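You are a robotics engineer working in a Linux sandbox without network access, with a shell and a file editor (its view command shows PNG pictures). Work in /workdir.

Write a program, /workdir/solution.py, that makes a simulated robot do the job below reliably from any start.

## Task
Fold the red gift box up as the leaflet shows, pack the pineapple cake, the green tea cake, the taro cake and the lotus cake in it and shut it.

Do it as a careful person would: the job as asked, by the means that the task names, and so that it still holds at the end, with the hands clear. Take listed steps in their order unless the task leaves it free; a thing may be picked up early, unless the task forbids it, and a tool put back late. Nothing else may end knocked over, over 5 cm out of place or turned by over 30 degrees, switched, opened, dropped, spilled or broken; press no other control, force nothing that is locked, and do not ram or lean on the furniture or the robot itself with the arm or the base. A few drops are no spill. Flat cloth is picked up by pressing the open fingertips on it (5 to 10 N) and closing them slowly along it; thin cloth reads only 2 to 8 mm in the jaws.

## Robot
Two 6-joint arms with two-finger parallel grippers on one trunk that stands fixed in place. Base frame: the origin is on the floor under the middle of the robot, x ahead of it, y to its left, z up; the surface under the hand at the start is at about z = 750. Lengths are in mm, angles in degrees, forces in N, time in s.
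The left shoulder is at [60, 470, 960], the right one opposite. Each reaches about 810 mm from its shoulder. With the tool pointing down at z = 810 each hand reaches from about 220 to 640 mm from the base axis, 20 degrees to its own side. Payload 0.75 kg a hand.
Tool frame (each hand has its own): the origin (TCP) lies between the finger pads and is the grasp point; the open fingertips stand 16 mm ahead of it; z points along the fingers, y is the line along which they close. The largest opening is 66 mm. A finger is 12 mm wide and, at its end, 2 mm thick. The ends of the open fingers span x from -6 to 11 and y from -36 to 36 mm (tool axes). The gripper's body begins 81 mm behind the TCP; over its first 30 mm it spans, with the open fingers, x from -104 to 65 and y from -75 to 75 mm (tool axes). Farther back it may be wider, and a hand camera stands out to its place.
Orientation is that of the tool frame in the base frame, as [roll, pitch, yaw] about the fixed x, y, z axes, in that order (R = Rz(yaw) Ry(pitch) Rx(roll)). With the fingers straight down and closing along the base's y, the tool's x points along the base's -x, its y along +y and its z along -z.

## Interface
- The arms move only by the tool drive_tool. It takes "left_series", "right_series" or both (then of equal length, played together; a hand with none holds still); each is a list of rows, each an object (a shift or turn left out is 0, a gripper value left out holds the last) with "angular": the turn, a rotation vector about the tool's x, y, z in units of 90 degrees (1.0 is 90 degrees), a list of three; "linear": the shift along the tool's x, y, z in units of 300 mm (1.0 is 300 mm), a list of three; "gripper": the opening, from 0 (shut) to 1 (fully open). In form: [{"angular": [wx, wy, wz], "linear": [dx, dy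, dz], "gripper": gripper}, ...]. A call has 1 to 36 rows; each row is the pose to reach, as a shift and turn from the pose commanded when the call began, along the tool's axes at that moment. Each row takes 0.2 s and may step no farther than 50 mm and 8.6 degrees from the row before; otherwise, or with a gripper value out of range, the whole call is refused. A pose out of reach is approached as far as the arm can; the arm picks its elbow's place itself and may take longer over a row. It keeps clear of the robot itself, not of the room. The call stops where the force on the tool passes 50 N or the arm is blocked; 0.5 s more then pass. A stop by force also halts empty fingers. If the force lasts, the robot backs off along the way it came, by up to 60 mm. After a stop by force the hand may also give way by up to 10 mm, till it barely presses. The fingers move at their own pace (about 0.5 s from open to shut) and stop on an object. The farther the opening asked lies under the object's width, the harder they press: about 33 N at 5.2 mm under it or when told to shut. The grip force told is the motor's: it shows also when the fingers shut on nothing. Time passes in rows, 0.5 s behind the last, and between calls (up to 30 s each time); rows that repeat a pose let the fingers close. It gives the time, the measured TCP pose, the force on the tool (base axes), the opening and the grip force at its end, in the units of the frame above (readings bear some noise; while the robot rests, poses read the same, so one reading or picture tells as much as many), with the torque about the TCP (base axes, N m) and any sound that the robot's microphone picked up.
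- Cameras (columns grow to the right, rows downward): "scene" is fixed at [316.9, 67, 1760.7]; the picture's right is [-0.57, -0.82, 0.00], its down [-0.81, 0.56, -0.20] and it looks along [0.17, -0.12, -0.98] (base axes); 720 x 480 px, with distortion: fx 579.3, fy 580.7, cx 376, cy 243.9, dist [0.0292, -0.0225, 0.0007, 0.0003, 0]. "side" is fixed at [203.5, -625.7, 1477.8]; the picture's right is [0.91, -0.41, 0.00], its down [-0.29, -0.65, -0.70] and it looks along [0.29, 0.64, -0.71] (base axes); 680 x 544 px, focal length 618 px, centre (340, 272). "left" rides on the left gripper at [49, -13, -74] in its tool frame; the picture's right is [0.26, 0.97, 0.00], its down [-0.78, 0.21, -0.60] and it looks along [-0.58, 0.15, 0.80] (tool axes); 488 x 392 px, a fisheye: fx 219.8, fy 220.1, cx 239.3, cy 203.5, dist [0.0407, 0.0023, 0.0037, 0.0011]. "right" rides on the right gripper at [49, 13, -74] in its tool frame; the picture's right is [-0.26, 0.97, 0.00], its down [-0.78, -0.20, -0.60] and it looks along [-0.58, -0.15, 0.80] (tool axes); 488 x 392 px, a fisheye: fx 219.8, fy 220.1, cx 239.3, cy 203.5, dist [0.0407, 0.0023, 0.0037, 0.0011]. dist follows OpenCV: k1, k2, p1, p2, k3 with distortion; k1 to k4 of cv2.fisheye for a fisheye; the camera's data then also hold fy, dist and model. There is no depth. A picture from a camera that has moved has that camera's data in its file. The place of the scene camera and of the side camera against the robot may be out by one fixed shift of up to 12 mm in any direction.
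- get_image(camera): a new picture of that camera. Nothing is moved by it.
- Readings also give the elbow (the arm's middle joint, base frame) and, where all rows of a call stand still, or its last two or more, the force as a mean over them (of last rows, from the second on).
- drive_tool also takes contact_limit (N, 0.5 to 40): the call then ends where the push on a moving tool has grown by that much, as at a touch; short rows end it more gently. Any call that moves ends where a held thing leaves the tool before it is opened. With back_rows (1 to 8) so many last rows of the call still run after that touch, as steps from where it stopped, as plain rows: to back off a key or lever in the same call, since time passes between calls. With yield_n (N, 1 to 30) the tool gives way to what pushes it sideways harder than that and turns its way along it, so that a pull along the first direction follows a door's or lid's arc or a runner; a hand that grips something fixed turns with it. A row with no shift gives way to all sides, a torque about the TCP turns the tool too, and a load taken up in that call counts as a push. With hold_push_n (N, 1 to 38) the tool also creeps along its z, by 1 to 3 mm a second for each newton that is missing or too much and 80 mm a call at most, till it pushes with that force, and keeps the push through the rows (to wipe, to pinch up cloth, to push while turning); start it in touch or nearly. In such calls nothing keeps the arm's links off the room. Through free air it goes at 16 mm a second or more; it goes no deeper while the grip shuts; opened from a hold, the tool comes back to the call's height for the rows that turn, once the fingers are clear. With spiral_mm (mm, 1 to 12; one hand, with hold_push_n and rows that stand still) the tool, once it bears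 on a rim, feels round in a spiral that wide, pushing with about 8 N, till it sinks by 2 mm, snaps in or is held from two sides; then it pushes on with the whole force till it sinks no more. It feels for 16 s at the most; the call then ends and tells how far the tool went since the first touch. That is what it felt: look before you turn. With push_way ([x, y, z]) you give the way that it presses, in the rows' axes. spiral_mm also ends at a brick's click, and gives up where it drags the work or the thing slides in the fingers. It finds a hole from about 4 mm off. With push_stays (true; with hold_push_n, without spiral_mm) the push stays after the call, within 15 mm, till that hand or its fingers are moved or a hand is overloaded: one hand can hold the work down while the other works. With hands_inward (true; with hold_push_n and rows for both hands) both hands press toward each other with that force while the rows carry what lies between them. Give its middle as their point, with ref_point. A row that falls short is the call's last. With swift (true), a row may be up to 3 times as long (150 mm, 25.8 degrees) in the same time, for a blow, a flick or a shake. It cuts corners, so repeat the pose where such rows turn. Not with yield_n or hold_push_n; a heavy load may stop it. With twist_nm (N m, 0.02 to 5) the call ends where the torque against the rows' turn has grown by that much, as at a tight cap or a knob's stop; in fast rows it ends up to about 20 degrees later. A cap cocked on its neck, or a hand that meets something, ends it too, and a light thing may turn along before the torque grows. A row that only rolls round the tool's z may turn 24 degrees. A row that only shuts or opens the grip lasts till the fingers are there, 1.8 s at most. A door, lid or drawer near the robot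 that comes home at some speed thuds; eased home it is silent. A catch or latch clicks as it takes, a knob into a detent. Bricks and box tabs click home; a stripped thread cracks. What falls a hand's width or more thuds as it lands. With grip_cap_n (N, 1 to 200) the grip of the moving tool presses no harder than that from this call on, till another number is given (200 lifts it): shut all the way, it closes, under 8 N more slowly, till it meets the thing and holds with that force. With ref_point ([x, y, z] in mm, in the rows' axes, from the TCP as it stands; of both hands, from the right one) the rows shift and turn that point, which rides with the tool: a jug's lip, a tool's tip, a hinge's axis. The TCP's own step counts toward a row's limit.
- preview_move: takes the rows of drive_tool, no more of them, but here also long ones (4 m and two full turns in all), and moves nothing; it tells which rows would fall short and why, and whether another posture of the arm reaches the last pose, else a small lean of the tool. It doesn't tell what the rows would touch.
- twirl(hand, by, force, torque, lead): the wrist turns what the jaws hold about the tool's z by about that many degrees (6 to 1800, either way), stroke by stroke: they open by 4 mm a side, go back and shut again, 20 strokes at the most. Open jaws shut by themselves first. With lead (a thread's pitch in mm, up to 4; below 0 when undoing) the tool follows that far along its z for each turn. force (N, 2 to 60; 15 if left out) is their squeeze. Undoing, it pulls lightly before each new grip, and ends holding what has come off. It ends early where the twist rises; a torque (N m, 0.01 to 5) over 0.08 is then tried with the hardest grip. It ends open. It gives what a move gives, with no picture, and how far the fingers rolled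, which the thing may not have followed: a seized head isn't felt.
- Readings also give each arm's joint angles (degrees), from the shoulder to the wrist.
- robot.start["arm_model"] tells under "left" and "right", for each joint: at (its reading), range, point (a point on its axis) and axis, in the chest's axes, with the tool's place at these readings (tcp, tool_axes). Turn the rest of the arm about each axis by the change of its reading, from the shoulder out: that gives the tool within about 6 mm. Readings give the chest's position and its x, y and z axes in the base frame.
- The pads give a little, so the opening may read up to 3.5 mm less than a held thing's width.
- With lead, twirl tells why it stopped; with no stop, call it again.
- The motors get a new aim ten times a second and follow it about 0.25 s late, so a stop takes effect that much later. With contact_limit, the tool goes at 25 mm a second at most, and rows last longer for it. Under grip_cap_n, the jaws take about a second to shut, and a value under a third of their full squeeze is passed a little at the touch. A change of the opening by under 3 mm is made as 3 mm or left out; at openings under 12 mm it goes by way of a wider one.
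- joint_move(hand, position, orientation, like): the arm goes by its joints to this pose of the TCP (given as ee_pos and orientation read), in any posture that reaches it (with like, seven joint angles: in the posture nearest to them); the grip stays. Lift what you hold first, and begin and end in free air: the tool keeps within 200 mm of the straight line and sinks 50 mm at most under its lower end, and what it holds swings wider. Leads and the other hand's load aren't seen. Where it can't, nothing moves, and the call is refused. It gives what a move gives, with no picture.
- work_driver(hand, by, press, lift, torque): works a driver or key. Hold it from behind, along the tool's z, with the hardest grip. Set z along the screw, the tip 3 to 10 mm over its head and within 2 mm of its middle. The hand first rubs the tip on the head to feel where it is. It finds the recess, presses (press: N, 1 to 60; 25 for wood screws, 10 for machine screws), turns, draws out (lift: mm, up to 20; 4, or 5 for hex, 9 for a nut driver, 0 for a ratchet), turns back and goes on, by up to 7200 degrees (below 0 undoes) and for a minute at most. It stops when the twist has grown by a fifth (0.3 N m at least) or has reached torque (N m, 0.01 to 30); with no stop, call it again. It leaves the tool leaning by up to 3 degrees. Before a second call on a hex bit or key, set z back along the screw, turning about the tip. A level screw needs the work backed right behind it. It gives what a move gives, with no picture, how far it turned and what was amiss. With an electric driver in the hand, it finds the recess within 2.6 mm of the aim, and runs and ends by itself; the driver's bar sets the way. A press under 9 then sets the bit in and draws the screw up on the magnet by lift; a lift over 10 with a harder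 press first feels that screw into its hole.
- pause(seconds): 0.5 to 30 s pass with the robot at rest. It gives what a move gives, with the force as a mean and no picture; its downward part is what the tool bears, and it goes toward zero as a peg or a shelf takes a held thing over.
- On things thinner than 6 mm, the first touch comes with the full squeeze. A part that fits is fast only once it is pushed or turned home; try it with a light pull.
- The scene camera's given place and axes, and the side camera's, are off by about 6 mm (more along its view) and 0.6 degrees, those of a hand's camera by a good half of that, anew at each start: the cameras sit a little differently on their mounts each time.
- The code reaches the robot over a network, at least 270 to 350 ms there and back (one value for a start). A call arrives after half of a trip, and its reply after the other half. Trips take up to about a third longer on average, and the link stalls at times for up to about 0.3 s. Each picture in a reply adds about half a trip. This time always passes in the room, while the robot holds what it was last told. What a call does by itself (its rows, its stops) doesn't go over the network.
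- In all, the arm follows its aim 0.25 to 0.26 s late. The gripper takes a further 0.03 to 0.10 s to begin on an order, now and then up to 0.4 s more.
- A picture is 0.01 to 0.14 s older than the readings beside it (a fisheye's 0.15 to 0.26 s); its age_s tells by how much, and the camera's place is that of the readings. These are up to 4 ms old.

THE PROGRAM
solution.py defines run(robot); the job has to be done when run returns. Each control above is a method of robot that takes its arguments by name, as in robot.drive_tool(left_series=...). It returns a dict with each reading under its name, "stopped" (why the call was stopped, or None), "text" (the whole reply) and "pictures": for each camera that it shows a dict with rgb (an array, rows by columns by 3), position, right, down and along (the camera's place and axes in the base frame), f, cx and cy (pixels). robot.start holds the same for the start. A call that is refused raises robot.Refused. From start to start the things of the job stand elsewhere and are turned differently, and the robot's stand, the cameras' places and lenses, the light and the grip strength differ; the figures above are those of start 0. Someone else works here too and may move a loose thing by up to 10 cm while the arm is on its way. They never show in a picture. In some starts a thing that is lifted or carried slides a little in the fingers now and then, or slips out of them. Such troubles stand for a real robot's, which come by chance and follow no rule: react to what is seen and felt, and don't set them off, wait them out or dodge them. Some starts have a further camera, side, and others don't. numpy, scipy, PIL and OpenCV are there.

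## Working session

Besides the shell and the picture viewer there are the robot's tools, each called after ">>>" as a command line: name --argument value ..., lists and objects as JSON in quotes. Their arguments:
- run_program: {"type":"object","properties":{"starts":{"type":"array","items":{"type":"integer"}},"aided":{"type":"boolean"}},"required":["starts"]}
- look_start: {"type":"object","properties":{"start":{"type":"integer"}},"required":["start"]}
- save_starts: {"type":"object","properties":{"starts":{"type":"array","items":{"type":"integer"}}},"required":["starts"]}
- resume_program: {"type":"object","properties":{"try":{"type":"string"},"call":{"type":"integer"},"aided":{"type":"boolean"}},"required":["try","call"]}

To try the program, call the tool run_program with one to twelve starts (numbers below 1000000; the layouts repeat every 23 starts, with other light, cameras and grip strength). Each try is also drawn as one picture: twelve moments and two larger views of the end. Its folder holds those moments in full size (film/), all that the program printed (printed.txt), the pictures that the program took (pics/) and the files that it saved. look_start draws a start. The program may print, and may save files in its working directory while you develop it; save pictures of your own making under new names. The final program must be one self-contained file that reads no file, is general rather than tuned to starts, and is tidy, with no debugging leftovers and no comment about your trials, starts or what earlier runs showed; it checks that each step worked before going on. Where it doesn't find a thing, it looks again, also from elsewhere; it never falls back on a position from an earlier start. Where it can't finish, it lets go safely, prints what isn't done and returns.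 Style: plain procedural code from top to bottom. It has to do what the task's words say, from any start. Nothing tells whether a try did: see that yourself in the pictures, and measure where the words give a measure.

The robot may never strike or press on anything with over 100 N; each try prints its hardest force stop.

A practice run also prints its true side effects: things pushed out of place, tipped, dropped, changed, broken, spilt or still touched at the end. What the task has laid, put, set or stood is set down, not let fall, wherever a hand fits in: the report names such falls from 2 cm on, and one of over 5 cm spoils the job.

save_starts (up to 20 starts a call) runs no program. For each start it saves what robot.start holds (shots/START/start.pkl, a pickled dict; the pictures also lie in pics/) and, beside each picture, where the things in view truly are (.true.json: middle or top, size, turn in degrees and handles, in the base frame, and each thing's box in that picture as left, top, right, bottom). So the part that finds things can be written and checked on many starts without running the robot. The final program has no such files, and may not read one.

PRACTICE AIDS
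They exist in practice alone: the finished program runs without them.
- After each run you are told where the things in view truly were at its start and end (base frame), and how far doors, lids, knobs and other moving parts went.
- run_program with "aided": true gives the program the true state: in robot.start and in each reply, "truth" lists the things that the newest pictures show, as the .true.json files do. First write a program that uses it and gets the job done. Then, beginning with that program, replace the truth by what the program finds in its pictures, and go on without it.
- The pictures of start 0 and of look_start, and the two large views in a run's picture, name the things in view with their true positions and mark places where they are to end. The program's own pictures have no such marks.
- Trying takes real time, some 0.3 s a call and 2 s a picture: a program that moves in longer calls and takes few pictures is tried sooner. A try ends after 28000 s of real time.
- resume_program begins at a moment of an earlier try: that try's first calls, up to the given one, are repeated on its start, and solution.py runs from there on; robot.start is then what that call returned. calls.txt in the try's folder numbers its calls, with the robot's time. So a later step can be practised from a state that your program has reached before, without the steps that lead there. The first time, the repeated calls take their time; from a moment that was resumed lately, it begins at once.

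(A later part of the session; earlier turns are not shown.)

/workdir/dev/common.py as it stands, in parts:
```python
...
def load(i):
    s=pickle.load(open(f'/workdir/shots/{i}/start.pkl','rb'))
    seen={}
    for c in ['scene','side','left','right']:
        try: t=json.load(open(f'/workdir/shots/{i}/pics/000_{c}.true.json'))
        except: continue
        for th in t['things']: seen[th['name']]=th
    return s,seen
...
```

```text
truly, at the start (base frame, mm): red gift box middle [341.0, 117.0, 742.0], turned -70.0 degrees; pineapple cake middle [498.0, 358.0, 751.0], turned 29.0 degrees; red gift box inside top [345.0, 119.0, 743.0], turned -70.0 degrees; green tea cake middle [398.0, 380.0, 751.0], turned 122.0 degrees; taro cake middle [307.0, -188.0, 751.0], turned 107.0 degrees; lotus cake middle [450.0, -161.0, 751.0], turned 150.0 degrees; red gift box left back ear middle [378.0, 246.0, 742.0], turned to 0.0 degrees (shut 90.0, open 0.0); red gift box left lid wing middle [458.0, 263.0, 742.0], turned to 0.0 degrees (shut 90.0, open 0.0); red gift box left inner wall middle [281.0, 281.0, 742.0], turned to 0.0 degrees (shut 90.0, open 0.0); red gift box left wall top middle [291.0, 253.0, 742.0], turned to 0.0 degrees (shut 90.0, open 0.0); red gift box left outer wall middle [301.0, 225.0, 742.0], turned to -0.0 degrees (shut 90.0, open 0.0); red gift box right inner wall middle [401.0, -46.0, 742.0], turned to 0.0 degrees (shut 90.0, open 0.0); red gift box right wall top middle [391.0, -19.0, 742.0], turned to 0.0 degrees (shut 90.0, open 0.0); red gift box right front ear middle [304.0, -12.0, 742.0], turned to -0.0 degrees (shut 90.0, open 0.0); red gift box right outer wall middle [381.0, 9.0, 742.0], turned to -0.0 degrees (shut 90.0, open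 0.0); red gift box back wall middle [417.0, 145.0, 742.0], turned to -0.0 degrees (shut 90.0, open 0.0)
truly, at the end (base frame, mm): red gift box right wall top middle [422.0, 114.0, 795.0], turned to 93.6 degrees (shut 90.0, open 0.0); red gift box left wall top middle [425.0, -56.0, 795.0], turned to 93.7 degrees (shut 90.0, open 0.0); red gift box right outer wall middle [422.0, 117.0, 768.0], turned to 89.5 degrees (shut 90.0, open 0.0); red gift box right lid wing middle [421.0, 106.0, 773.0], turned to 88.8 degrees (shut 90.0, open 0.0); red gift box right inner wall middle [422.0, 110.0, 768.0], turned to 85.6 degrees (shut 90.0, open 0.0); red gift box left outer wall middle [425.0, -60.0, 768.0], turned to 89.5 degrees (shut 90.0, open 0.0); red gift box left lid wing middle [424.0, -49.0, 773.0], turned to 88.8 degrees (shut 90.0, open 0.0); red gift box left inner wall middle [425.0, -53.0, 768.0], turned to 85.5 degrees (shut 90.0, open 0.0); red gift box lid middle [423.0, 29.0, 792.0], turned to 91.5 degrees (shut 90.0, open 0.0); red gift box back wall middle [370.0, 28.0, 768.0], turned to 91.0 degrees (shut 90.0, open 0.0); red gift box front wall middle [478.0, 30.0, 768.0], turned to 89.3 degrees (shut 90.0, open 0.0); leaflet middle [724.0, 224.0, 873.0], turned -74.0 degrees
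truly, parts that move: red gift box left back ear turns from 90 (shut) to 0 (open) degrees: 0 at the start, -34.4 to 165.6 on the way, 89.5 at the end; red gift box left lid wing turns from 90 (shut) to 0 (open) degrees: 0 at the start, 0 to 90.5 on the way, 88.8 at the end; red gift box left inner wall turns from 90 (shut) to 0 (open) degrees: 0 at the start, -0.6 to 123.5 on the way, 85.5 at the end; red gift box left wall top turns from 90 (shut) to 0 (open) degrees: 0 at the start, -2.7 to 95.2 on the way, 93.7 at the end; red gift box left outer wall turns from 90 (shut) to 0 (open) degrees: -0 at the start, -0 to 90.5 on the way, 89.5 at the end; red gift box right inner wall turns from 90 (shut) to 0 (open) degrees: 0 at the start, -0.2 to 122.3 on the way, 85.6 at the end; red gift box right wall top turns from 90 (shut) to 0 (open) degrees: 0 at the start, -3.7 to 95.1 on the way, 93.6 at the end; red gift box right front ear turns from 90 (shut) to 0 (open) degrees: -0 at the start, -68.9 to 157.6 on the way, 89.5 at the end
The box is folded, packed and shut.

start 1091: the program ran to its end; ended at 1173 s after 560 calls; force stops 0; side effects: none; picture: runs/202_start1091/film.png
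truly, at the start (base frame, mm): red gift box middle [355.0, -42.0, 751.0], turned -85.0 degrees; pineapple cake middle [434.0, 206.0, 761.0], turned -139.0 degrees; red gift box inside top [359.0, -42.0, 753.0], turned -85.0 degrees; green tea cake middle [305.0, 324.0, 761.0], turned 130.0 degrees; taro cake middle [466.0, -296.0, 761.0], turned -160.0 degrees; lotus cake middle [537.0, -450.0, 761.0], turned -170.0 degrees; red gift box right front ear middle [285.0, -157.0, 751.0], turned to -0.0 degrees (shut 90.0, open 0.0); red gift box right outer wall middle [364.0, -157.0, 751.0], turned to -0.0 degrees (shut 90.0, open 0.0); red gift box right wall top middle [367.0, -187.0, 751.0], turned to 0.0 degrees (shut 90.0, open 0.0); red gift box right inner wall middle [369.0, -216.0, 751.0], turned to 0.0 degrees (shut 90.0, open 0.0); red gift box left front ear middle [268.0, 59.0, 751.0], turned to -0.0 degrees (shut 90.0, open 0.0); red gift box left outer wall middle [346.0, 72.0, 751.0], turned to -0.0 degrees (shut 90.0, open 0.0); red gift box left wall top middle [344.0, 102.0, 751.0], turned to 0.0 degrees (shut 90.0, open 0.0); red gift box front wall middle [275.0, -49.0, 751.0], turned to 0.0 degrees (shut 90.0, open 0.0); red gift box left inner wall middle [341.0, 131.0, 751.0], turned to 0.0 degrees (shut 90.0, open 0.0); red gift box right back ear middle [443.0, -144.0, 751.0], turned to 0.0 degrees (shut 90.0, open 0.0)
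truly, at the end (base frame, mm): red gift box right wall top middle [419.0, 110.0, 804.0], turned to 93.1 degrees (shut 90.0, open 0.0); red gift box left wall top middle [415.0, -61.0, 804.0], turned to 93.1 degrees (shut 90.0, open 0.0); red gift box right outer wall middle [419.0, 113.0, 778.0], turned to 89.5 degrees (shut 90.0, open 0.0); red gift box right lid wing middle [419.0, 102.0, 783.0], turned to 88.8 degrees (shut 90.0, open 0.0); red gift box right inner wall middle [419.0, 106.0, 778.0], turned to 86.1 degrees (shut 90.0, open 0.0); red gift box left outer wall middle [415.0, -64.0, 778.0], turned to 89.5 degrees (shut 90.0, open 0.0); red gift box left lid wing middle [415.0, -53.0, 783.0], turned to 88.8 degrees (shut 90.0, open 0.0); red gift box left inner wall middle [416.0, -57.0, 778.0], turned to 86.1 degrees (shut 90.0, open 0.0); red gift box lid middle [417.0, 24.0, 802.0], turned to 91.5 degrees (shut 90.0, open 0.0); red gift box back wall middle [364.0, 26.0, 778.0], turned to 91.1 degrees (shut 90.0, open 0.0); red gift box front wall middle [472.0, 23.0, 778.0], turned to 89.3 degrees (shut 90.0, open 0.0); leaflet middle [819.0, -93.0, 883.0], turned -96.0 degrees
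truly, parts that move: red gift box right front ear turns from 90 (shut) to 0 (open) degrees: -0 at the start, -63.3 to 154.5 on the way, 89.5 at the end; red gift box right outer wall turns from 90 (shut) to 0 (open) degrees: -0 at the start, -0.1 to 90.6 on the way, 89.5 at the end; red gift box right wall top turns from 90 (shut) to 0 (open) degrees: 0 at the start, -3.6 to 95 on the way, 93.1 at the end; red gift box right inner wall turns from 90 (shut) to 0 (open) degrees: 0 at the start, -0.1 to 124.1 on the way, 86.1 at the end; red gift box left front ear turns from 90 (shut) to 0 (open) degrees: -0 at the start, -63.3 to 156 on the way, 89.5 at the end; red gift box left outer wall turns from 90 (shut) to 0 (open) degrees: -0 at the start, -0 to 90.5 on the way, 89.5 at the end; red gift box left wall top turns from 90 (shut) to 0 (open) degrees: 0 at the start, -2.8 to 94.7 on the way, 93.1 at the end; red gift box front wall turns from 90 (shut) to 0 (open) degrees: 0 at the start, 0 to 157.1 on the way, 89.3 at the end
The box is folded, packed and shut.

start 1092: the program ran to its end; ended at 1545 s after 718 calls; force stops 0; side effects: none; picture: runs/202_start1092/film.png
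truly, at the start (base frame, mm): red gift box middle [436.0, 163.0, 747.0], turned 92.0 degrees; pineapple cake middle [311.0, 386.0, 757.0], turned 55.0 degrees; red gift box inside top [432.0, 163.0, 749.0], turned 92.0 degrees; green tea cake middle [538.0, 401.0, 757.0], turned 78.0 degrees; taro cake middle [335.0, -302.0, 757.0], turned -180.0 degrees; lotus cake middle [493.0, -225.0, 757.0], turned -133.0 degrees; red gift box right back ear middle [353.0, 269.0, 747.0], turned to 0.0 degrees (shut 90.0, open 0.0); red gift box back wall middle [355.0, 160.0, 747.0], turned to -0.0 degrees (shut 90.0, open 0.0); red gift box right lid wing middle [272.0, 253.0, 747.0], turned to 0.0 degrees (shut 90.0, open 0.0); red gift box right outer wall middle [432.0, 278.0, 747.0], turned to -0.0 degrees (shut 90.0, open 0.0); red gift box lid middle [276.0, 157.0, 747.0], turned to -0.0 degrees (shut 90.0, open 0.0); red gift box right wall top middle [431.0, 308.0, 747.0], turned to 0.0 degrees (shut 90.0, open 0.0); red gift box right inner wall middle [429.0, 337.0, 747.0], turned to 0.0 degrees (shut 90.0, open 0.0); red gift box right front ear middle [511.0, 274.0, 747.0], turned to -0.0 degrees (shut 90.0, open 0.0); red gift box tuck flap middle [201.0, 155.0, 747.0], turned to -0.0 degrees (shut 90.0, open 0.0); red gift box left back ear middle [361.0, 52.0, 747.0], turned to 0.0 degrees (shut 90.0, open 0.0)
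truly, at the end (base frame, mm): red gift box right wall top middle [418.0, 112.0, 800.0], turned to 93.2 degrees (shut 90.0, open 0.0); red gift box left wall top middle [422.0, -58.0, 800.0], turned to 92.6 degrees (shut 90.0, open 0.0); red gift box right outer wall middle [418.0, 116.0, 774.0], turned to 89.5 degrees (shut 90.0, open 0.0); red gift box right lid wing middle [418.0, 105.0, 779.0], turned to 88.8 degrees (shut 90.0, open 0.0); red gift box right inner wall middle [418.0, 109.0, 774.0], turned to 86.0 degrees (shut 90.0, open 0.0); red gift box left outer wall middle [422.0, -61.0, 774.0], turned to 89.5 degrees (shut 90.0, open 0.0); red gift box left lid wing middle [421.0, -50.0, 779.0], turned to 88.8 degrees (shut 90.0, open 0.0); red gift box left inner wall middle [422.0, -54.0, 774.0], turned to 86.6 degrees (shut 90.0, open 0.0); red gift box lid middle [419.0, 27.0, 798.0], turned to 91.5 degrees (shut 90.0, open 0.0); red gift box back wall middle [367.0, 26.0, 774.0], turned to 91.0 degrees (shut 90.0, open 0.0); red gift box front wall middle [474.0, 28.0, 774.0], turned to 89.4 degrees (shut 90.0, open 0.0); leaflet middle [787.0, 55.0, 878.0], turned -82.0 degrees
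truly, parts that move: red gift box right back ear turns from 90 (shut) to 0 (open) degrees: 0 at the start, -36.3 to 165.7 on the way, 89.5 at the end; red gift box back wall turns from 90 (shut) to 0 (open) degrees: -0 at the start, -0 to 160.3 on the way, 91 at the end; red gift box right lid wing turns from 90 (shut) to 0 (open) degrees: 0 at the start, -3.3 to 94.5 on the way, 88.8 at the end; red gift box right outer wall turns from 90 (shut) to 0 (open) degrees: -0 at the start, -0 to 90.7 on the way, 89.5 at the end; red gift box lid turns from 90 (shut) to 0 (open) degrees: -0 at the start, -97.1 to 91.5 on the way, 91.5 at the end; red gift box right wall top turns from 90 (shut) to 0 (open) degrees: 0 at the start, -10.4 to 94.9 on the way, 93.2 at the end; red gift box right inner wall turns from 90 (shut) to 0 (open) degrees: 0 at the start, 0 to 141.4 on the way, 86 at the end; red gift box right front ear turns from 90 (shut) to 0 (open) degrees: -0 at the start, -40.5 to 154.8 on the way, 89.4 at the end
work_side: the side wall isn't in the fingers
The box is folded, packed and shut.

start 1093: the program ran to its end; ended at 1161 s after 559 calls; force stops 0; side effects: none; picture: runs/202_start1093/film.png
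truly, at the start (base frame, mm): red gift box middle [402.0, 71.0, 747.0], turned -165.0 degrees; pineapple cake middle [416.0, 259.0, 757.0], turned -19.0 degrees; red gift box inside top [403.0, 67.0, 749.0], turned -165.0 degrees; green tea cake middle [322.0, 255.0, 757.0], turned -136.0 degrees; taro cake middle [494.0, -397.0, 757.0], turned 37.0 degrees; lotus cake middle [283.0, -105.0, 757.0], turned 113.0 degrees; red gift box front wall middle [381.0, 149.0, 747.0], turned to 0.0 degrees (shut 90.0, open 0.0); red gift box right lid wing middle [351.0, -109.0, 747.0], turned to 0.0 degrees (shut 90.0, open 0.0); red gift box right back ear middle [318.0, -34.0, 747.0], turned to 0.0 degrees (shut 90.0, open 0.0); red gift box left front ear middle [485.0, 176.0, 747.0], turned to -0.0 degrees (shut 90.0, open 0.0); red gift box right front ear middle [276.0, 119.0, 747.0], turned to -0.0 degrees (shut 90.0, open 0.0); red gift box lid middle [444.0, -83.0, 747.0], turned to -0.0 degrees (shut 90.0, open 0.0); red gift box back wall middle [423.0, -7.0, 747.0], turned to -0.0 degrees (shut 90.0, open 0.0); red gift box tuck flap middle [464.0, -155.0, 747.0], turned to -0.0 degrees (shut 90.0, open 0.0); red gift box left outer wall middle [513.0, 102.0, 747.0], turned to -0.0 degrees (shut 90.0, open 0.0); red gift box right outer wall middle [291.0, 41.0, 747.0], turned to -0.0 degrees (shut 90.0, open 0.0)
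truly, at the end (base frame, mm): red gift box right wall top middle [424.0, 110.0, 800.0], turned to 93.5 degrees (shut 90.0, open 0.0); red gift box left wall top middle [425.0, -60.0, 800.0], turned to 93.5 degrees (shut 90.0, open 0.0); red gift box right outer wall middle [424.0, 114.0, 774.0], turned to 89.5 degrees (shut 90.0, open 0.0); red gift box right lid wing middle [424.0, 103.0, 779.0], turned to 88.8 degrees (shut 90.0, open 0.0); red gift box left outer wall middle [425.0, -63.0, 774.0], turned to 89.5 degrees (shut 90.0, open 0.0); red gift box right inner wall middle [424.0, 107.0, 774.0], turned to 85.8 degrees (shut 90.0, open 0.0); red gift box left lid wing middle [425.0, -52.0, 779.0], turned to 88.8 degrees (shut 90.0, open 0.0); red gift box left inner wall middle [425.0, -56.0, 774.0], turned to 85.8 degrees (shut 90.0, open 0.0); red gift box lid middle [424.0, 25.0, 798.0], turned to 91.5 degrees (shut 90.0, open 0.0); red gift box back wall middle [371.0, 25.0, 774.0], turned to 91.0 degrees (shut 90.0, open 0.0); red gift box front wall middle [479.0, 26.0, 773.0], turned to 89.4 degrees (shut 90.0, open 0.0); leaflet middle [807.0, 16.0, 878.0], turned -91.0 degrees
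truly, parts that move: red gift box front wall turns from 90 (shut) to 0 (open) degrees: 0 at the start, 0 to 152.6 on the way, 89.4 at the end; red gift box right lid wing turns from 90 (shut) to 0 (open) degrees: 0 at the start, -0.2 to 99.5 on the way, 88.8 at the end; red gift box right back ear turns from 90 (shut) to 0 (open) degrees: 0 at the start, -34.5 to 163.4 on the way, 89.5 at the end; red gift box left front ear turns from 90 (shut) to 0 (open) degrees: -0 at the start, -45.4 to 153 on the way, 89.5 at the end; red gift box right front ear turns from 90 (shut) to 0 (open) degrees: -0 at the start, -45.4 to 154.6 on the way, 89.5 at the end; red gift box lid turns from 90 (shut) to 0 (open) degrees: -0 at the start, -95.5 to 91.5 on the way, 91.5 at the end; red gift box back wall turns from 90 (shut) to 0 (open) degrees: -0 at the start, -0 to 158.6 on the way, 91 at the end; red gift box tuck flap turns from 90 (shut) to 0 (open) degrees: -0 at the start, -1.3 to 111.5 on the way, 88 at the end
The box is folded, packed and shut.

start 1094: the program ran to its end; ended at 1277 s after 614 calls; force stops 0; side effects: none; picture: runs/202_start1094/film.png
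truly, at the start (base frame, mm): red gift box middle [399.0, -41.0, 743.0], turned 28.0 degrees; pineapple cake middle [561.0, 215.0, 753.0], turned -177.0 degrees; red gift box inside top [397.0, -38.0, 745.0], turned 28.0 degrees; green tea cake middle [367.0, 319.0, 753.0], turned -52.0 degrees; taro cake middle [366.0, -259.0, 753.0], turned -147.0 degrees; lotus cake middle [503.0, -405.0, 753.0], turned -41.0 degrees; red gift box left front ear middle [340.0, -161.0, 743.0], turned to -0.0 degrees (shut 90.0, open 0.0); red gift box lid middle [326.0, 100.0, 743.0], turned to -0.0 degrees (shut 90.0, open 0.0); red gift box back wall middle [362.0, 30.0, 743.0], turned to -0.0 degrees (shut 90.0, open 0.0); red gift box front wall middle [436.0, -112.0, 743.0], turned to 0.0 degrees (shut 90.0, open 0.0); red gift box left outer wall middle [297.0, -94.0, 743.0], turned to -0.0 degrees (shut 90.0, open 0.0); red gift box left wall top middle [271.0, -108.0, 743.0], turned to 0.0 degrees (shut 90.0, open 0.0); red gift box right lid wing middle [410.0, 146.0, 743.0], turned to 0.0 degrees (shut 90.0, open 0.0); red gift box tuck flap middle [291.0, 167.0, 743.0], turned to -0.0 degrees (shut 90.0, open 0.0); red gift box left inner wall middle [245.0, -122.0, 743.0], turned to 0.0 degrees (shut 90.0, open 0.0); red gift box left lid wing middle [240.0, 57.0, 743.0], turned to 0.0 degrees (shut 90.0, open 0.0)
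truly, at the end (base frame, mm): red gift box left wall top middle [428.0, -57.0, 796.0], turned to 93.4 degrees (shut 90.0, open 0.0); red gift box right wall top middle [425.0, 113.0, 796.0], turned to 93.2 degrees (shut 90.0, open 0.0); red gift box left outer wall middle [428.0, -60.0, 770.0], turned to 89.5 degrees (shut 90.0, open 0.0); red gift box left lid wing middle [428.0, -49.0, 775.0], turned to 88.8 degrees (shut 90.0, open 0.0); red gift box right outer wall middle [425.0, 117.0, 770.0], turned to 89.5 degrees (shut 90.0, open 0.0); red gift box left inner wall middle [428.0, -53.0, 770.0], turned to 85.8 degrees (shut 90.0, open 0.0); red gift box right lid wing middle [425.0, 105.0, 775.0], turned to 88.8 degrees (shut 90.0, open 0.0); red gift box right inner wall middle [425.0, 109.0, 770.0], turned to 86.0 degrees (shut 90.0, open 0.0); red gift box lid middle [426.0, 28.0, 794.0], turned to 91.5 degrees (shut 90.0, open 0.0); red gift box back wall middle [373.0, 27.0, 770.0], turned to 91.1 degrees (shut 90.0, open 0.0); red gift box front wall middle [481.0, 29.0, 769.0], turned to 89.4 degrees (shut 90.0, open 0.0); leaflet middle [793.0, -58.0, 874.0], turned -79.0 degrees
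truly, parts that move: red gift box left front ear turns from 90 (shut) to 0 (open) degrees: -0 at the start, -47.9 to 155 on the way, 89.5 at the end; red gift box lid turns from 90 (shut) to 0 (open) degrees: -0 at the start, -98.3 to 91.5 on the way, 91.5 at the end; red gift box back wall turns from 90 (shut) to 0 (open) degrees: -0 at the start, -0 to 160.3 on the way, 91.1 at the end; red gift box front wall turns from 90 (shut) to 0 (open) degrees: 0 at the start, 0 to 153.1 on the way, 89.4 at the end; red gift box left outer wall turns from 90 (shut) to 0 (open) degrees: -0 at the start, -0 to 90.5 on the way, 89.5 at the end; red gift box left wall top turns from 90 (shut) to 0 (open) degrees: 0 at the start, 0 to 97.7 on the way, 93.4 at the end; red gift box right lid wing turns from 90 (shut) to 0 (open) degrees: 0 at the start, 0 to 96.8 on the way, 88.8 at the end; red gift box tuck flap turns from 90 (shut) to 0 (open) degrees: -0 at the start, -1.1 to 110.2 on the way, 88 at the end
The box is folded, packed and shut.

start 1095: the program ran to its end; ended at 1125 s after 541 calls; force stops 0; side effects: none; picture: runs/202_start1095/film.png
truly, at the start (base frame, mm): red gift box middle [379.0, -52.0, 752.0], turned -49.0 degrees; pineapple cake middle [355.0, 192.0, 761.0], turned 87.0 degrees; red gift box inside top [382.0, -49.0, 753.0], turned -49.0 degrees; green tea cake middle [555.0, 318.0, 761.0], turned -67.0 degrees; taro cake middle [440.0, -352.0, 761.0], turned -4.0 degrees; lotus cake middle [358.0, -408.0, 761.0], turned 105.0 degrees; red gift box left back ear middle [369.0, 82.0, 752.0], turned to 0.0 degrees (shut 90.0, open 0.0); red gift box left wall top middle [285.0, 59.0, 752.0], turned to 0.0 degrees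 (shut 90.0, open 0.0); red gift box left outer wall middle [305.0, 36.0, 752.0], turned to -0.0 degrees (shut 90.0, open 0.0); red gift box left inner wall middle [266.0, 81.0, 752.0], turned to 0.0 degrees (shut 90.0, open 0.0); red gift box left lid wing middle [439.0, 126.0, 752.0], turned to 0.0 degrees (shut 90.0, open 0.0); red gift box front wall middle [318.0, -104.0, 752.0], turned to 0.0 degrees (shut 90.0, open 0.0); red gift box back wall middle [441.0, 1.0, 752.0], turned to -0.0 degrees (shut 90.0, open 0.0); red gift box left front ear middle [249.0, -21.0, 752.0], turned to -0.0 degrees (shut 90.0, open 0.0); red gift box right front ear middle [390.0, -185.0, 752.0], turned to -0.0 degrees (shut 90.0, open 0.0); red gift box lid middle [501.0, 52.0, 752.0], turned to -0.0 degrees (shut 90.0, open 0.0)
truly, at the end (base frame, mm): red gift box right wall top middle [409.0, 113.0, 805.0], turned to 92.7 degrees (shut 90.0, open 0.0); red gift box left wall top middle [418.0, -57.0, 805.0], turned to 93.4 degrees (shut 90.0, open 0.0); red gift box right outer wall middle [408.0, 117.0, 779.0], turned to 89.5 degrees (shut 90.0, open 0.0); red gift box right lid wing middle [409.0, 105.0, 783.0], turned to 88.8 degrees (shut 90.0, open 0.0); red gift box right inner wall middle [409.0, 109.0, 779.0], turned to 86.5 degrees (shut 90.0, open 0.0); red gift box left outer wall middle [418.0, -60.0, 779.0], turned to 89.5 degrees (shut 90.0, open 0.0); red gift box left lid wing middle [417.0, -49.0, 783.0], turned to 88.8 degrees (shut 90.0, open 0.0); red gift box left inner wall middle [417.0, -53.0, 779.0], turned to 85.9 degrees (shut 90.0, open 0.0); red gift box lid middle [412.0, 28.0, 803.0], turned to 91.5 degrees (shut 90.0, open 0.0); red gift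 box back wall middle [360.0, 25.0, 779.0], turned to 91.1 degrees (shut 90.0, open 0.0); red gift box front wall middle [467.0, 31.0, 778.0], turned to 89.3 degrees (shut 90.0, open 0.0); leaflet middle [777.0, 75.0, 883.0], turned -83.0 degrees
truly, parts that move: red gift box left back ear turns from 90 (shut) to 0 (open) degrees: 0 at the start, -35.2 to 161.2 on the way, 89.5 at the end; red gift box left wall top turns from 90 (shut) to 0 (open) degrees: 0 at the start, -2.7 to 95.1 on the way, 93.4 at the end; red gift box left outer wall turns from 90 (shut) to 0 (open) degrees: -0 at the start, -0 to 90.5 on the way, 89.5 at the end; red gift box left inner wall turns from 90 (shut) to 0 (open) degrees: 0 at the start, -0.1 to 118.4 on the way, 85.9 at the end; red gift box left lid wing turns from 90 (shut) to 0 (open) degrees: 0 at the start, -0.5 to 95.6 on the way, 88.8 at the end; red gift box front wall turns from 90 (shut) to 0 (open) degrees: 0 at the start, 0 to 158.9 on the way, 89.3 at the end; red gift box back wall turns from 90 (shut) to 0 (open) degrees: -0 at the start, -0 to 160.5 on the way, 91.1 at the end; red gift box left front ear turns from 90 (shut) to 0 (open) degrees: -0 at the start, -71.1 to 155.8 on the way, 89.5 at the end
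The box is folded, packed and shut.

start 1096: the program ran to its end; ended at 1219 s after 565 calls; force stops 0; side effects: none; picture: runs/202_start1096/film.png
truly, at the start (base frame, mm): red gift box middle [284.0, -51.0, 746.0], turned -125.0 degrees; pineapple cake middle [546.0, 19.0, 755.0], turned 162.0 degrees; red gift box inside top [287.0, -54.0, 747.0], turned -125.0 degrees; green tea cake middle [319.0, 355.0, 755.0], turned -17.0 degrees; taro cake middle [531.0, -360.0, 755.0], turned 35.0 degrees; lotus cake middle [359.0, -400.0, 755.0], turned 155.0 degrees; red gift box left wall top middle [368.0, 67.0, 746.0], turned to 0.0 degrees (shut 90.0, open 0.0); red gift box left outer wall middle [351.0, 42.0, 746.0], turned to -0.0 degrees (shut 90.0, open 0.0); red gift box left inner wall middle [385.0, 91.0, 746.0], turned to 0.0 degrees (shut 90.0, open 0.0); red gift box left front ear middle [282.0, 83.0, 746.0], turned to -0.0 degrees (shut 90.0, open 0.0); red gift box left back ear middle [411.0, -9.0, 746.0], turned to 0.0 degrees (shut 90.0, open 0.0); red gift box front wall middle [219.0, -5.0, 746.0], turned to 0.0 degrees (shut 90.0, open 0.0); red gift box right lid wing middle [359.0, -223.0, 746.0], turned to 0.0 degrees (shut 90.0, open 0.0); red gift box tuck flap middle [475.0, -187.0, 746.0], turned to -0.0 degrees (shut 90.0, open 0.0); red gift box back wall middle [350.0, -98.0, 746.0], turned to -0.0 degrees (shut 90.0, open 0.0); red gift box left lid wing middle [471.0, -66.0, 746.0], turned to 0.0 degrees (shut 90.0, open 0.0)
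truly, at the end (base frame, mm): red gift box left wall top middle [419.0, -66.0, 799.0], turned to 92.8 degrees (shut 90.0, open 0.0); red gift box right wall top middle [422.0, 104.0, 799.0], turned to 93.6 degrees (shut 90.0, open 0.0); red gift box left outer wall middle [419.0, -69.0, 773.0], turned to 89.5 degrees (shut 90.0, open 0.0); red gift box left lid wing middle [418.0, -58.0, 777.0], turned to 88.8 degrees (shut 90.0, open 0.0); red gift box left inner wall middle [419.0, -62.0, 773.0], turned to 86.4 degrees (shut 90.0, open 0.0); red gift box right outer wall middle [422.0, 108.0, 773.0], turned to 89.5 degrees (shut 90.0, open 0.0); red gift box right lid wing middle [421.0, 96.0, 777.0], turned to 88.8 degrees (shut 90.0, open 0.0); red gift box right inner wall middle [422.0, 100.0, 773.0], turned to 85.6 degrees (shut 90.0, open 0.0); red gift box lid middle [420.0, 19.0, 797.0], turned to 91.5 degrees (shut 90.0, open 0.0); red gift box back wall middle [367.0, 20.0, 773.0], turned to 91.1 degrees (shut 90.0, open 0.0); red gift box front wall middle [474.0, 18.0, 772.0], turned to 89.3 degrees (shut 90.0, open 0.0); leaflet middle [721.0, -157.0, 877.0], turned -85.0 degrees
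truly, parts that move: red gift box left wall top turns from 90 (shut) to 0 (open) degrees: 0 at the start, -0.1 to 94.3 on the way, 92.8 at the end; red gift box left outer wall turns from 90 (shut) to 0 (open) degrees: -0 at the start, -0 to 90.5 on the way, 89.5 at the end; red gift box left inner wall turns from 90 (shut) to 0 (open) degrees: 0 at the start, -0.1 to 123.9 on the way, 86.4 at the end; red gift box left front ear turns from 90 (shut) to 0 (open) degrees: -0 at the start, -68.8 to 155.4 on the way, 89.5 at the end; red gift box left back ear turns from 90 (shut) to 0 (open) degrees: 0 at the start, -73.7 to 161.3 on the way, 89.5 at the end; red gift box front wall turns from 90 (shut) to 0 (open) degrees: 0 at the start, 0 to 158.4 on the way, 89.3 at the end; red gift box right lid wing turns from 90 (shut) to 0 (open) degrees: 0 at the start, -0.6 to 93.8 on the way, 88.8 at the end; red gift box tuck flap turns from 90 (shut) to 0 (open) degrees: -0 at the start, -1.1 to 110.4 on the way, 88 at the end
The box is folded, packed and shut.

start 1097: the program ran to its end; ended at 1167 s after 550 calls; force stops 0; side effects: none; picture: runs/202_start1097/film.png
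truly, at the start (base frame, mm): red gift box middle [389.0, 74.0, 755.0], turned -69.0 degrees; pineapple cake middle [522.0, 362.0, 764.0], turned -121.0 degrees; red gift box inside top [393.0, 75.0, 756.0], turned -69.0 degrees; green tea cake middle [572.0, 295.0, 764.0], turned 176.0 degrees; taro cake middle [611.0, -94.0, 764.0], turned 42.0 degrees; lotus cake middle [655.0, -180.0, 764.0], turned 140.0 degrees; red gift box left wall top middle [337.0, 209.0, 755.0], turned to 0.0 degrees (shut 90.0, open 0.0); red gift box left outer wall middle [347.0, 181.0, 755.0], turned to -0.0 degrees (shut 90.0, open 0.0); red gift box left front ear middle [276.0, 146.0, 755.0], turned to -0.0 degrees (shut 90.0, open 0.0); red gift box left inner wall middle [326.0, 236.0, 755.0], turned to 0.0 degrees (shut 90.0, open 0.0); red gift box left back ear middle [424.0, 204.0, 755.0], turned to 0.0 degrees (shut 90.0, open 0.0); red gift box front wall middle [314.0, 45.0, 755.0], turned to 0.0 degrees (shut 90.0, open 0.0); red gift box back wall middle [464.0, 103.0, 755.0], turned to -0.0 degrees (shut 90.0, open 0.0); red gift box left lid wing middle [504.0, 221.0, 755.0], turned to 0.0 degrees (shut 90.0, open 0.0); red gift box lid middle [538.0, 131.0, 755.0], turned to -0.0 degrees (shut 90.0, open 0.0); red gift box right front ear middle [354.0, -56.0, 755.0], turned to -0.0 degrees (shut 90.0, open 0.0)
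truly, at the end (base frame, mm): red gift box left wall top middle [418.0, -64.0, 808.0], turned to 93.2 degrees (shut 90.0, open 0.0); red gift box right wall top middle [422.0, 106.0, 808.0], turned to 93.6 degrees (shut 90.0, open 0.0); red gift box left outer wall middle [418.0, -68.0, 782.0], turned to 89.5 degrees (shut 90.0, open 0.0); red gift box left lid wing middle [418.0, -57.0, 786.0], turned to 88.8 degrees (shut 90.0, open 0.0); red gift box right outer wall middle [423.0, 109.0, 782.0], turned to 89.5 degrees (shut 90.0, open 0.0); red gift box right lid wing middle [422.0, 98.0, 786.0], turned to 88.8 degrees (shut 90.0, open 0.0); red gift box left inner wall middle [419.0, -61.0, 782.0], turned to 86.0 degrees (shut 90.0, open 0.0); red gift box right inner wall middle [422.0, 102.0, 782.0], turned to 85.7 degrees (shut 90.0, open 0.0); red gift box lid middle [420.0, 21.0, 806.0], turned to 91.5 degrees (shut 90.0, open 0.0); red gift box back wall middle [367.0, 22.0, 782.0], turned to 91.0 degrees (shut 90.0, open 0.0); red gift box front wall middle [475.0, 20.0, 781.0], turned to 89.4 degrees (shut 90.0, open 0.0); leaflet middle [823.0, 109.0, 886.0], turned -82.0 degrees
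truly, parts that move: red gift box left wall top turns from 90 (shut) to 0 (open) degrees: 0 at the start, -2.9 to 95.1 on the way, 93.2 at the end; red gift box left outer wall turns from 90 (shut) to 0 (open) degrees: -0 at the start, -0 to 90.5 on the way, 89.5 at the end; red gift box left front ear turns from 90 (shut) to 0 (open) degrees: -0 at the start, -44.8 to 154 on the way, 89.5 at the end; red gift box left inner wall turns from 90 (shut) to 0 (open) degrees: 0 at the start, -0.3 to 115.2 on the way, 86 at the end; red gift box left back ear turns from 90 (shut) to 0 (open) degrees: 0 at the start, -33.9 to 159.5 on the way, 89.5 at the end; red gift box front wall turns from 90 (shut) to 0 (open) degrees: 0 at the start, 0 to 152.3 on the way, 89.4 at the end; red gift box back wall turns from 90 (shut) to 0 (open) degrees: -0 at the start, -0 to 157.6 on the way, 91 at the end; red gift box left lid wing turns from 90 (shut) to 0 (open) degrees: 0 at the start, 0 to 95.3 on the way, 88.8 at the end
The box is folded, packed and shut.

start 1098: the program ran to its end; ended at 1290 s after 612 calls; force stops 0; side effects: none; picture: runs/202_start1098/film.png
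truly, at the start (base frame, mm): red gift box middle [398.0, -67.0, 746.0], turned -10.0 degrees; pineapple cake middle [503.0, 246.0, 756.0], turned 95.0 degrees; red gift box inside top [399.0, -64.0, 748.0], turned -10.0 degrees; green tea cake middle [463.0, 370.0, 756.0], turned -115.0 degrees; taro cake middle [356.0, -219.0, 756.0], turned -178.0 degrees; lotus cake middle [415.0, -295.0, 756.0], turned 73.0 degrees; red gift box left lid wing middle [333.0, 108.0, 746.0], turned to 0.0 degrees (shut 90.0, open 0.0); red gift box lid middle [427.0, 89.0, 746.0], turned to -0.0 degrees (shut 90.0, open 0.0); red gift box tuck flap middle [441.0, 163.0, 746.0], turned to -0.0 degrees (shut 90.0, open 0.0); red gift box left back ear middle [306.0, 30.0, 746.0], turned to 0.0 degrees (shut 90.0, open 0.0); red gift box back wall middle [413.0, 12.0, 746.0], turned to -0.0 degrees (shut 90.0, open 0.0); red gift box left front ear middle [277.0, -126.0, 746.0], turned to -0.0 degrees (shut 90.0, open 0.0); red gift box front wall middle [384.0, -146.0, 746.0], turned to 0.0 degrees (shut 90.0, open 0.0); red gift box left outer wall middle [285.0, -47.0, 746.0], turned to -0.0 degrees (shut 90.0, open 0.0); red gift box left wall top middle [256.0, -41.0, 746.0], turned to 0.0 degrees (shut 90.0, open 0.0); red gift box right lid wing middle [522.0, 73.0, 746.0], turned to 0.0 degrees (shut 90.0, open 0.0)
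truly, at the end (base frame, mm): red gift box left wall top middle [419.0, -67.0, 799.0], turned to 93.0 degrees (shut 90.0, open 0.0); red gift box right wall top middle [424.0, 104.0, 799.0], turned to 93.5 degrees (shut 90.0, open 0.0); red gift box left outer wall middle [419.0, -70.0, 773.0], turned to 89.5 degrees (shut 90.0, open 0.0); red gift box left lid wing middle [419.0, -59.0, 778.0], turned to 88.8 degrees (shut 90.0, open 0.0); red gift box left inner wall middle [419.0, -63.0, 773.0], turned to 86.2 degrees (shut 90.0, open 0.0); red gift box right outer wall middle [424.0, 107.0, 773.0], turned to 89.5 degrees (shut 90.0, open 0.0); red gift box right lid wing middle [424.0, 96.0, 778.0], turned to 88.8 degrees (shut 90.0, open 0.0); red gift box right inner wall middle [424.0, 100.0, 773.0], turned to 85.8 degrees (shut 90.0, open 0.0); red gift box lid middle [421.0, 19.0, 797.0], turned to 91.3 degrees (shut 90.0, open 0.0); red gift box back wall middle [368.0, 20.0, 773.0], turned to 91.2 degrees (shut 90.0, open 0.0); red gift box front wall middle [476.0, 17.0, 772.0], turned to 89.3 degrees (shut 90.0, open 0.0); leaflet middle [775.0, 197.0, 877.0], turned -88.0 degrees
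truly, parts that move: red gift box left lid wing turns from 90 (shut) to 0 (open) degrees: 0 at the start, 0 to 89.6 on the way, 88.8 at the end; red gift box lid turns from 90 (shut) to 0 (open) degrees: -0 at the start, -96.5 to 91.4 on the way, 91.3 at the end; red gift box tuck flap turns from 90 (shut) to 0 (open) degrees: -0 at the start, -0.8 to 114.5 on the way, 88.2 at the end; red gift box left back ear turns from 90 (shut) to 0 (open) degrees: 0 at the start, -32.8 to 160.9 on the way, 89.5 at the end; red gift box back wall turns from 90 (shut) to 0 (open) degrees: -0 at the start, -0 to 157.8 on the way, 91.2 at the end; red gift box left front ear turns from 90 (shut) to 0 (open) degrees: -0 at the start, -43.5 to 153.6 on the way, 89.5 at the end; red gift box front wall turns from 90 (shut) to 0 (open) degrees: 0 at the start, 0 to 152.1 on the way, 89.3 at the end; red gift box left outer wall turns from 90 (shut) to 0 (open) degrees: -0 at the start, -0 to 90.6 on the way, 89.5 at the end
The box is folded, packed and shut.
```

```bash
cd /workdir && mkdir -p dev/good202 && cp dev/{k,b,m,c,v,t,s,p,l,z}.py solution.py dev/good202/; ls runs/202_start1087 runs/202_start1087/film; ls runs/202_start1087/pics | tail -40 | tr '\n' ' '; tail -5 runs/202_start1087/calls.txt; for r in runs/202_*; do echo $r $(cat $r/printed.txt | tr '\n' '|'); done
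```

```text
runs/202_start1087:
calls.txt
film
film.png
pics
printed.txt
solution.py

runs/202_start1087/film:
00_0s.png
01_51s.png
02_99s.png
03_210s.png
04_330s.png
05_473s.png
06_589s.png
07_691s.png
08_780s.png
09_948s.png
10_1067s.png
11_1209s.png
552_left.json 552_left.png 553_right.json 553_right.png 554_scene.json 554_scene.png 555_side.json 555_side.png 572_left.json 572_left.png 573_right.json 573_right.png 574_scene.json 574_scene.png 575_side.json 575_side.png 592_left.json 592_left.png 593_right.json 593_right.png 594_scene.json 594_scene.png 595_side.json 595_side.png 611_left.json 611_left.png 612_right.json 612_right.png 613_scene.json 613_scene.png 614_side.json 614_side.png 634_left.json 634_left.png 635_right.json 635_right.png 636_scene.json 636_scene.png 637_side.json 637_side.png 591 1207.3 s drive_tool
592 1207.6 s get_image
593 1208.1 s get_image
594 1208.5 s get_image
595 1209.0 s get_image
runs/202_start1087 The box is folded, packed and shut.|
runs/202_start1088 The box is folded, packed and shut.|
runs/202_start1089 The box is folded, packed and shut.|
runs/202_start1090 The box is folded, packed and shut.|
runs/202_start1091 The box is folded, packed and shut.|
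runs/202_start1092 work_side: the side wall isn't in the fingers|The box is folded, packed and shut.|
runs/202_start1093 The box is folded, packed and shut.|
runs/202_start1094 The box is folded, packed and shut.|
runs/202_start1095 The box is folded, packed and shut.|
runs/202_start1096 The box is folded, packed and shut.|
runs/202_start1097 The box is folded, packed and shut.|
runs/202_start1098 The box is folded, packed and shut.|
```

View /workdir/runs/202_start1092/film.png

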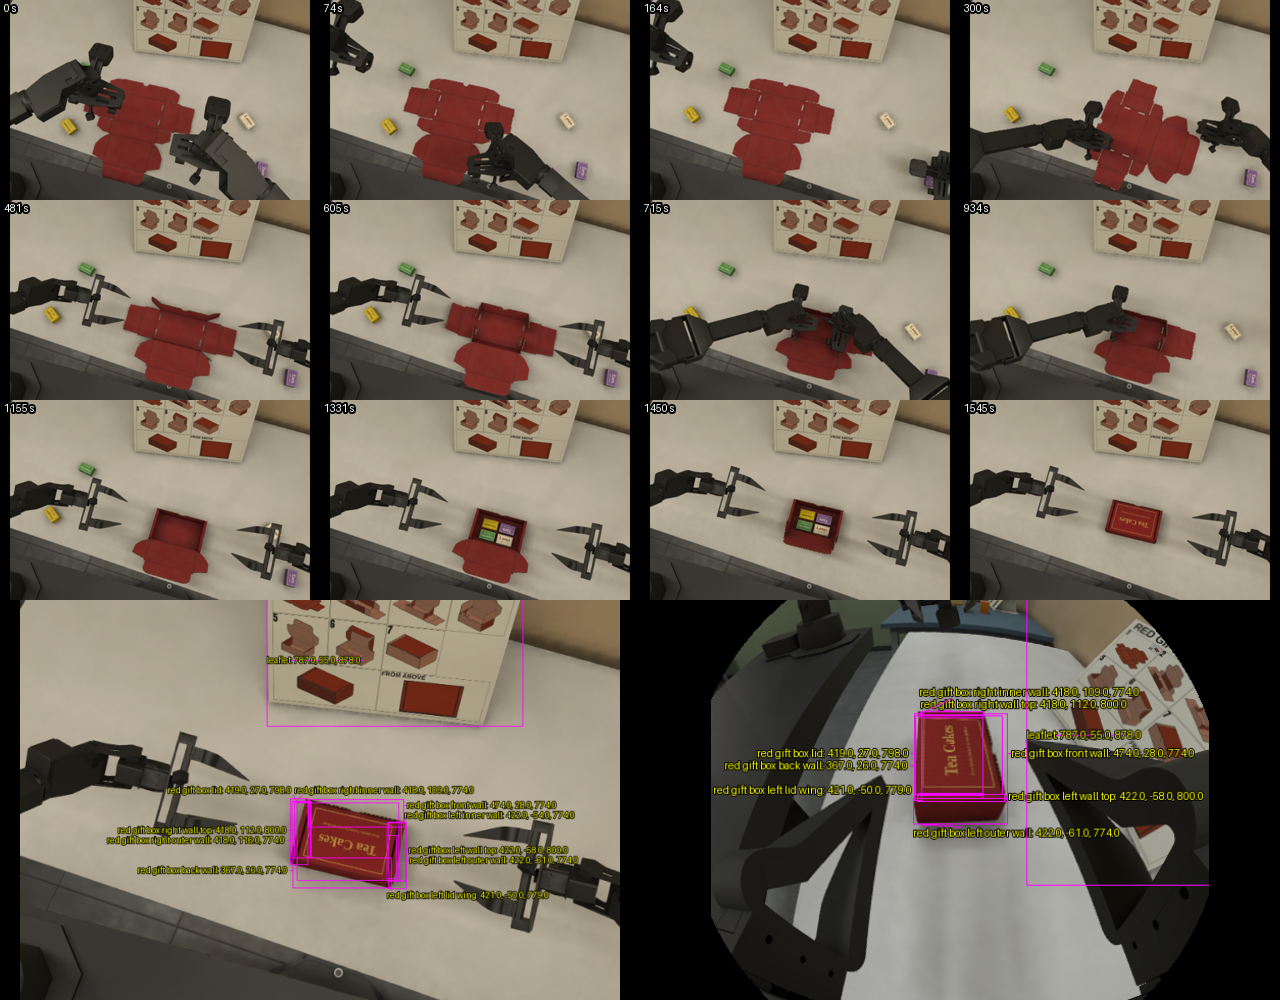

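```bash
cd /workdir && cat > dev/mont.py <<'EOF'
import sys,glob,json,cv2,numpy as np
tiles=[]
for r in sorted(glob.glob('/workdir/runs/%s_*'%sys.argv[1])):
    fs=sorted(glob.glob(r+'/pics/*_scene.png'),key=lambda f:int(f.split('/')[-1].split('_')[0])); row=[]
    for f in (fs[-3],fs[-1]):
        j=json.load(open(f[:-4]+'.json')); im=cv2.imread(f)
        d=np.array([420,25,780.])-j['position']; z=d@j['along']; u=j['cx']+j['f']*(d@j['right'])/z; v=j['cy']+j['f']*(d@j['down'])/z
        s=220/(j['f']*290/z); row.append(cv2.warpAffine(im,np.array([[s,0,110-s*u],[0,s,110-s*v]]),(220,220),flags=cv2.INTER_CUBIC))
    t=np.ascontiguousarray((255*(np.hstack(row)/255.)**0.75).astype(np.uint8)); cv2.putText(t,r.split('start')[1],(4,18),0,0.6,(255,0,0),2); tiles.append(t)
while len(tiles)%3: tiles.append(0*tiles[0])
cv2.imwrite('/workdir/v/mont%s.png'%sys.argv[1],np.vstack([np.hstack(tiles[i:i+3]) for i in range(0,len(tiles),3)]))
EOF
python3 dev/mont.py 202
```

```text
(no output)
```

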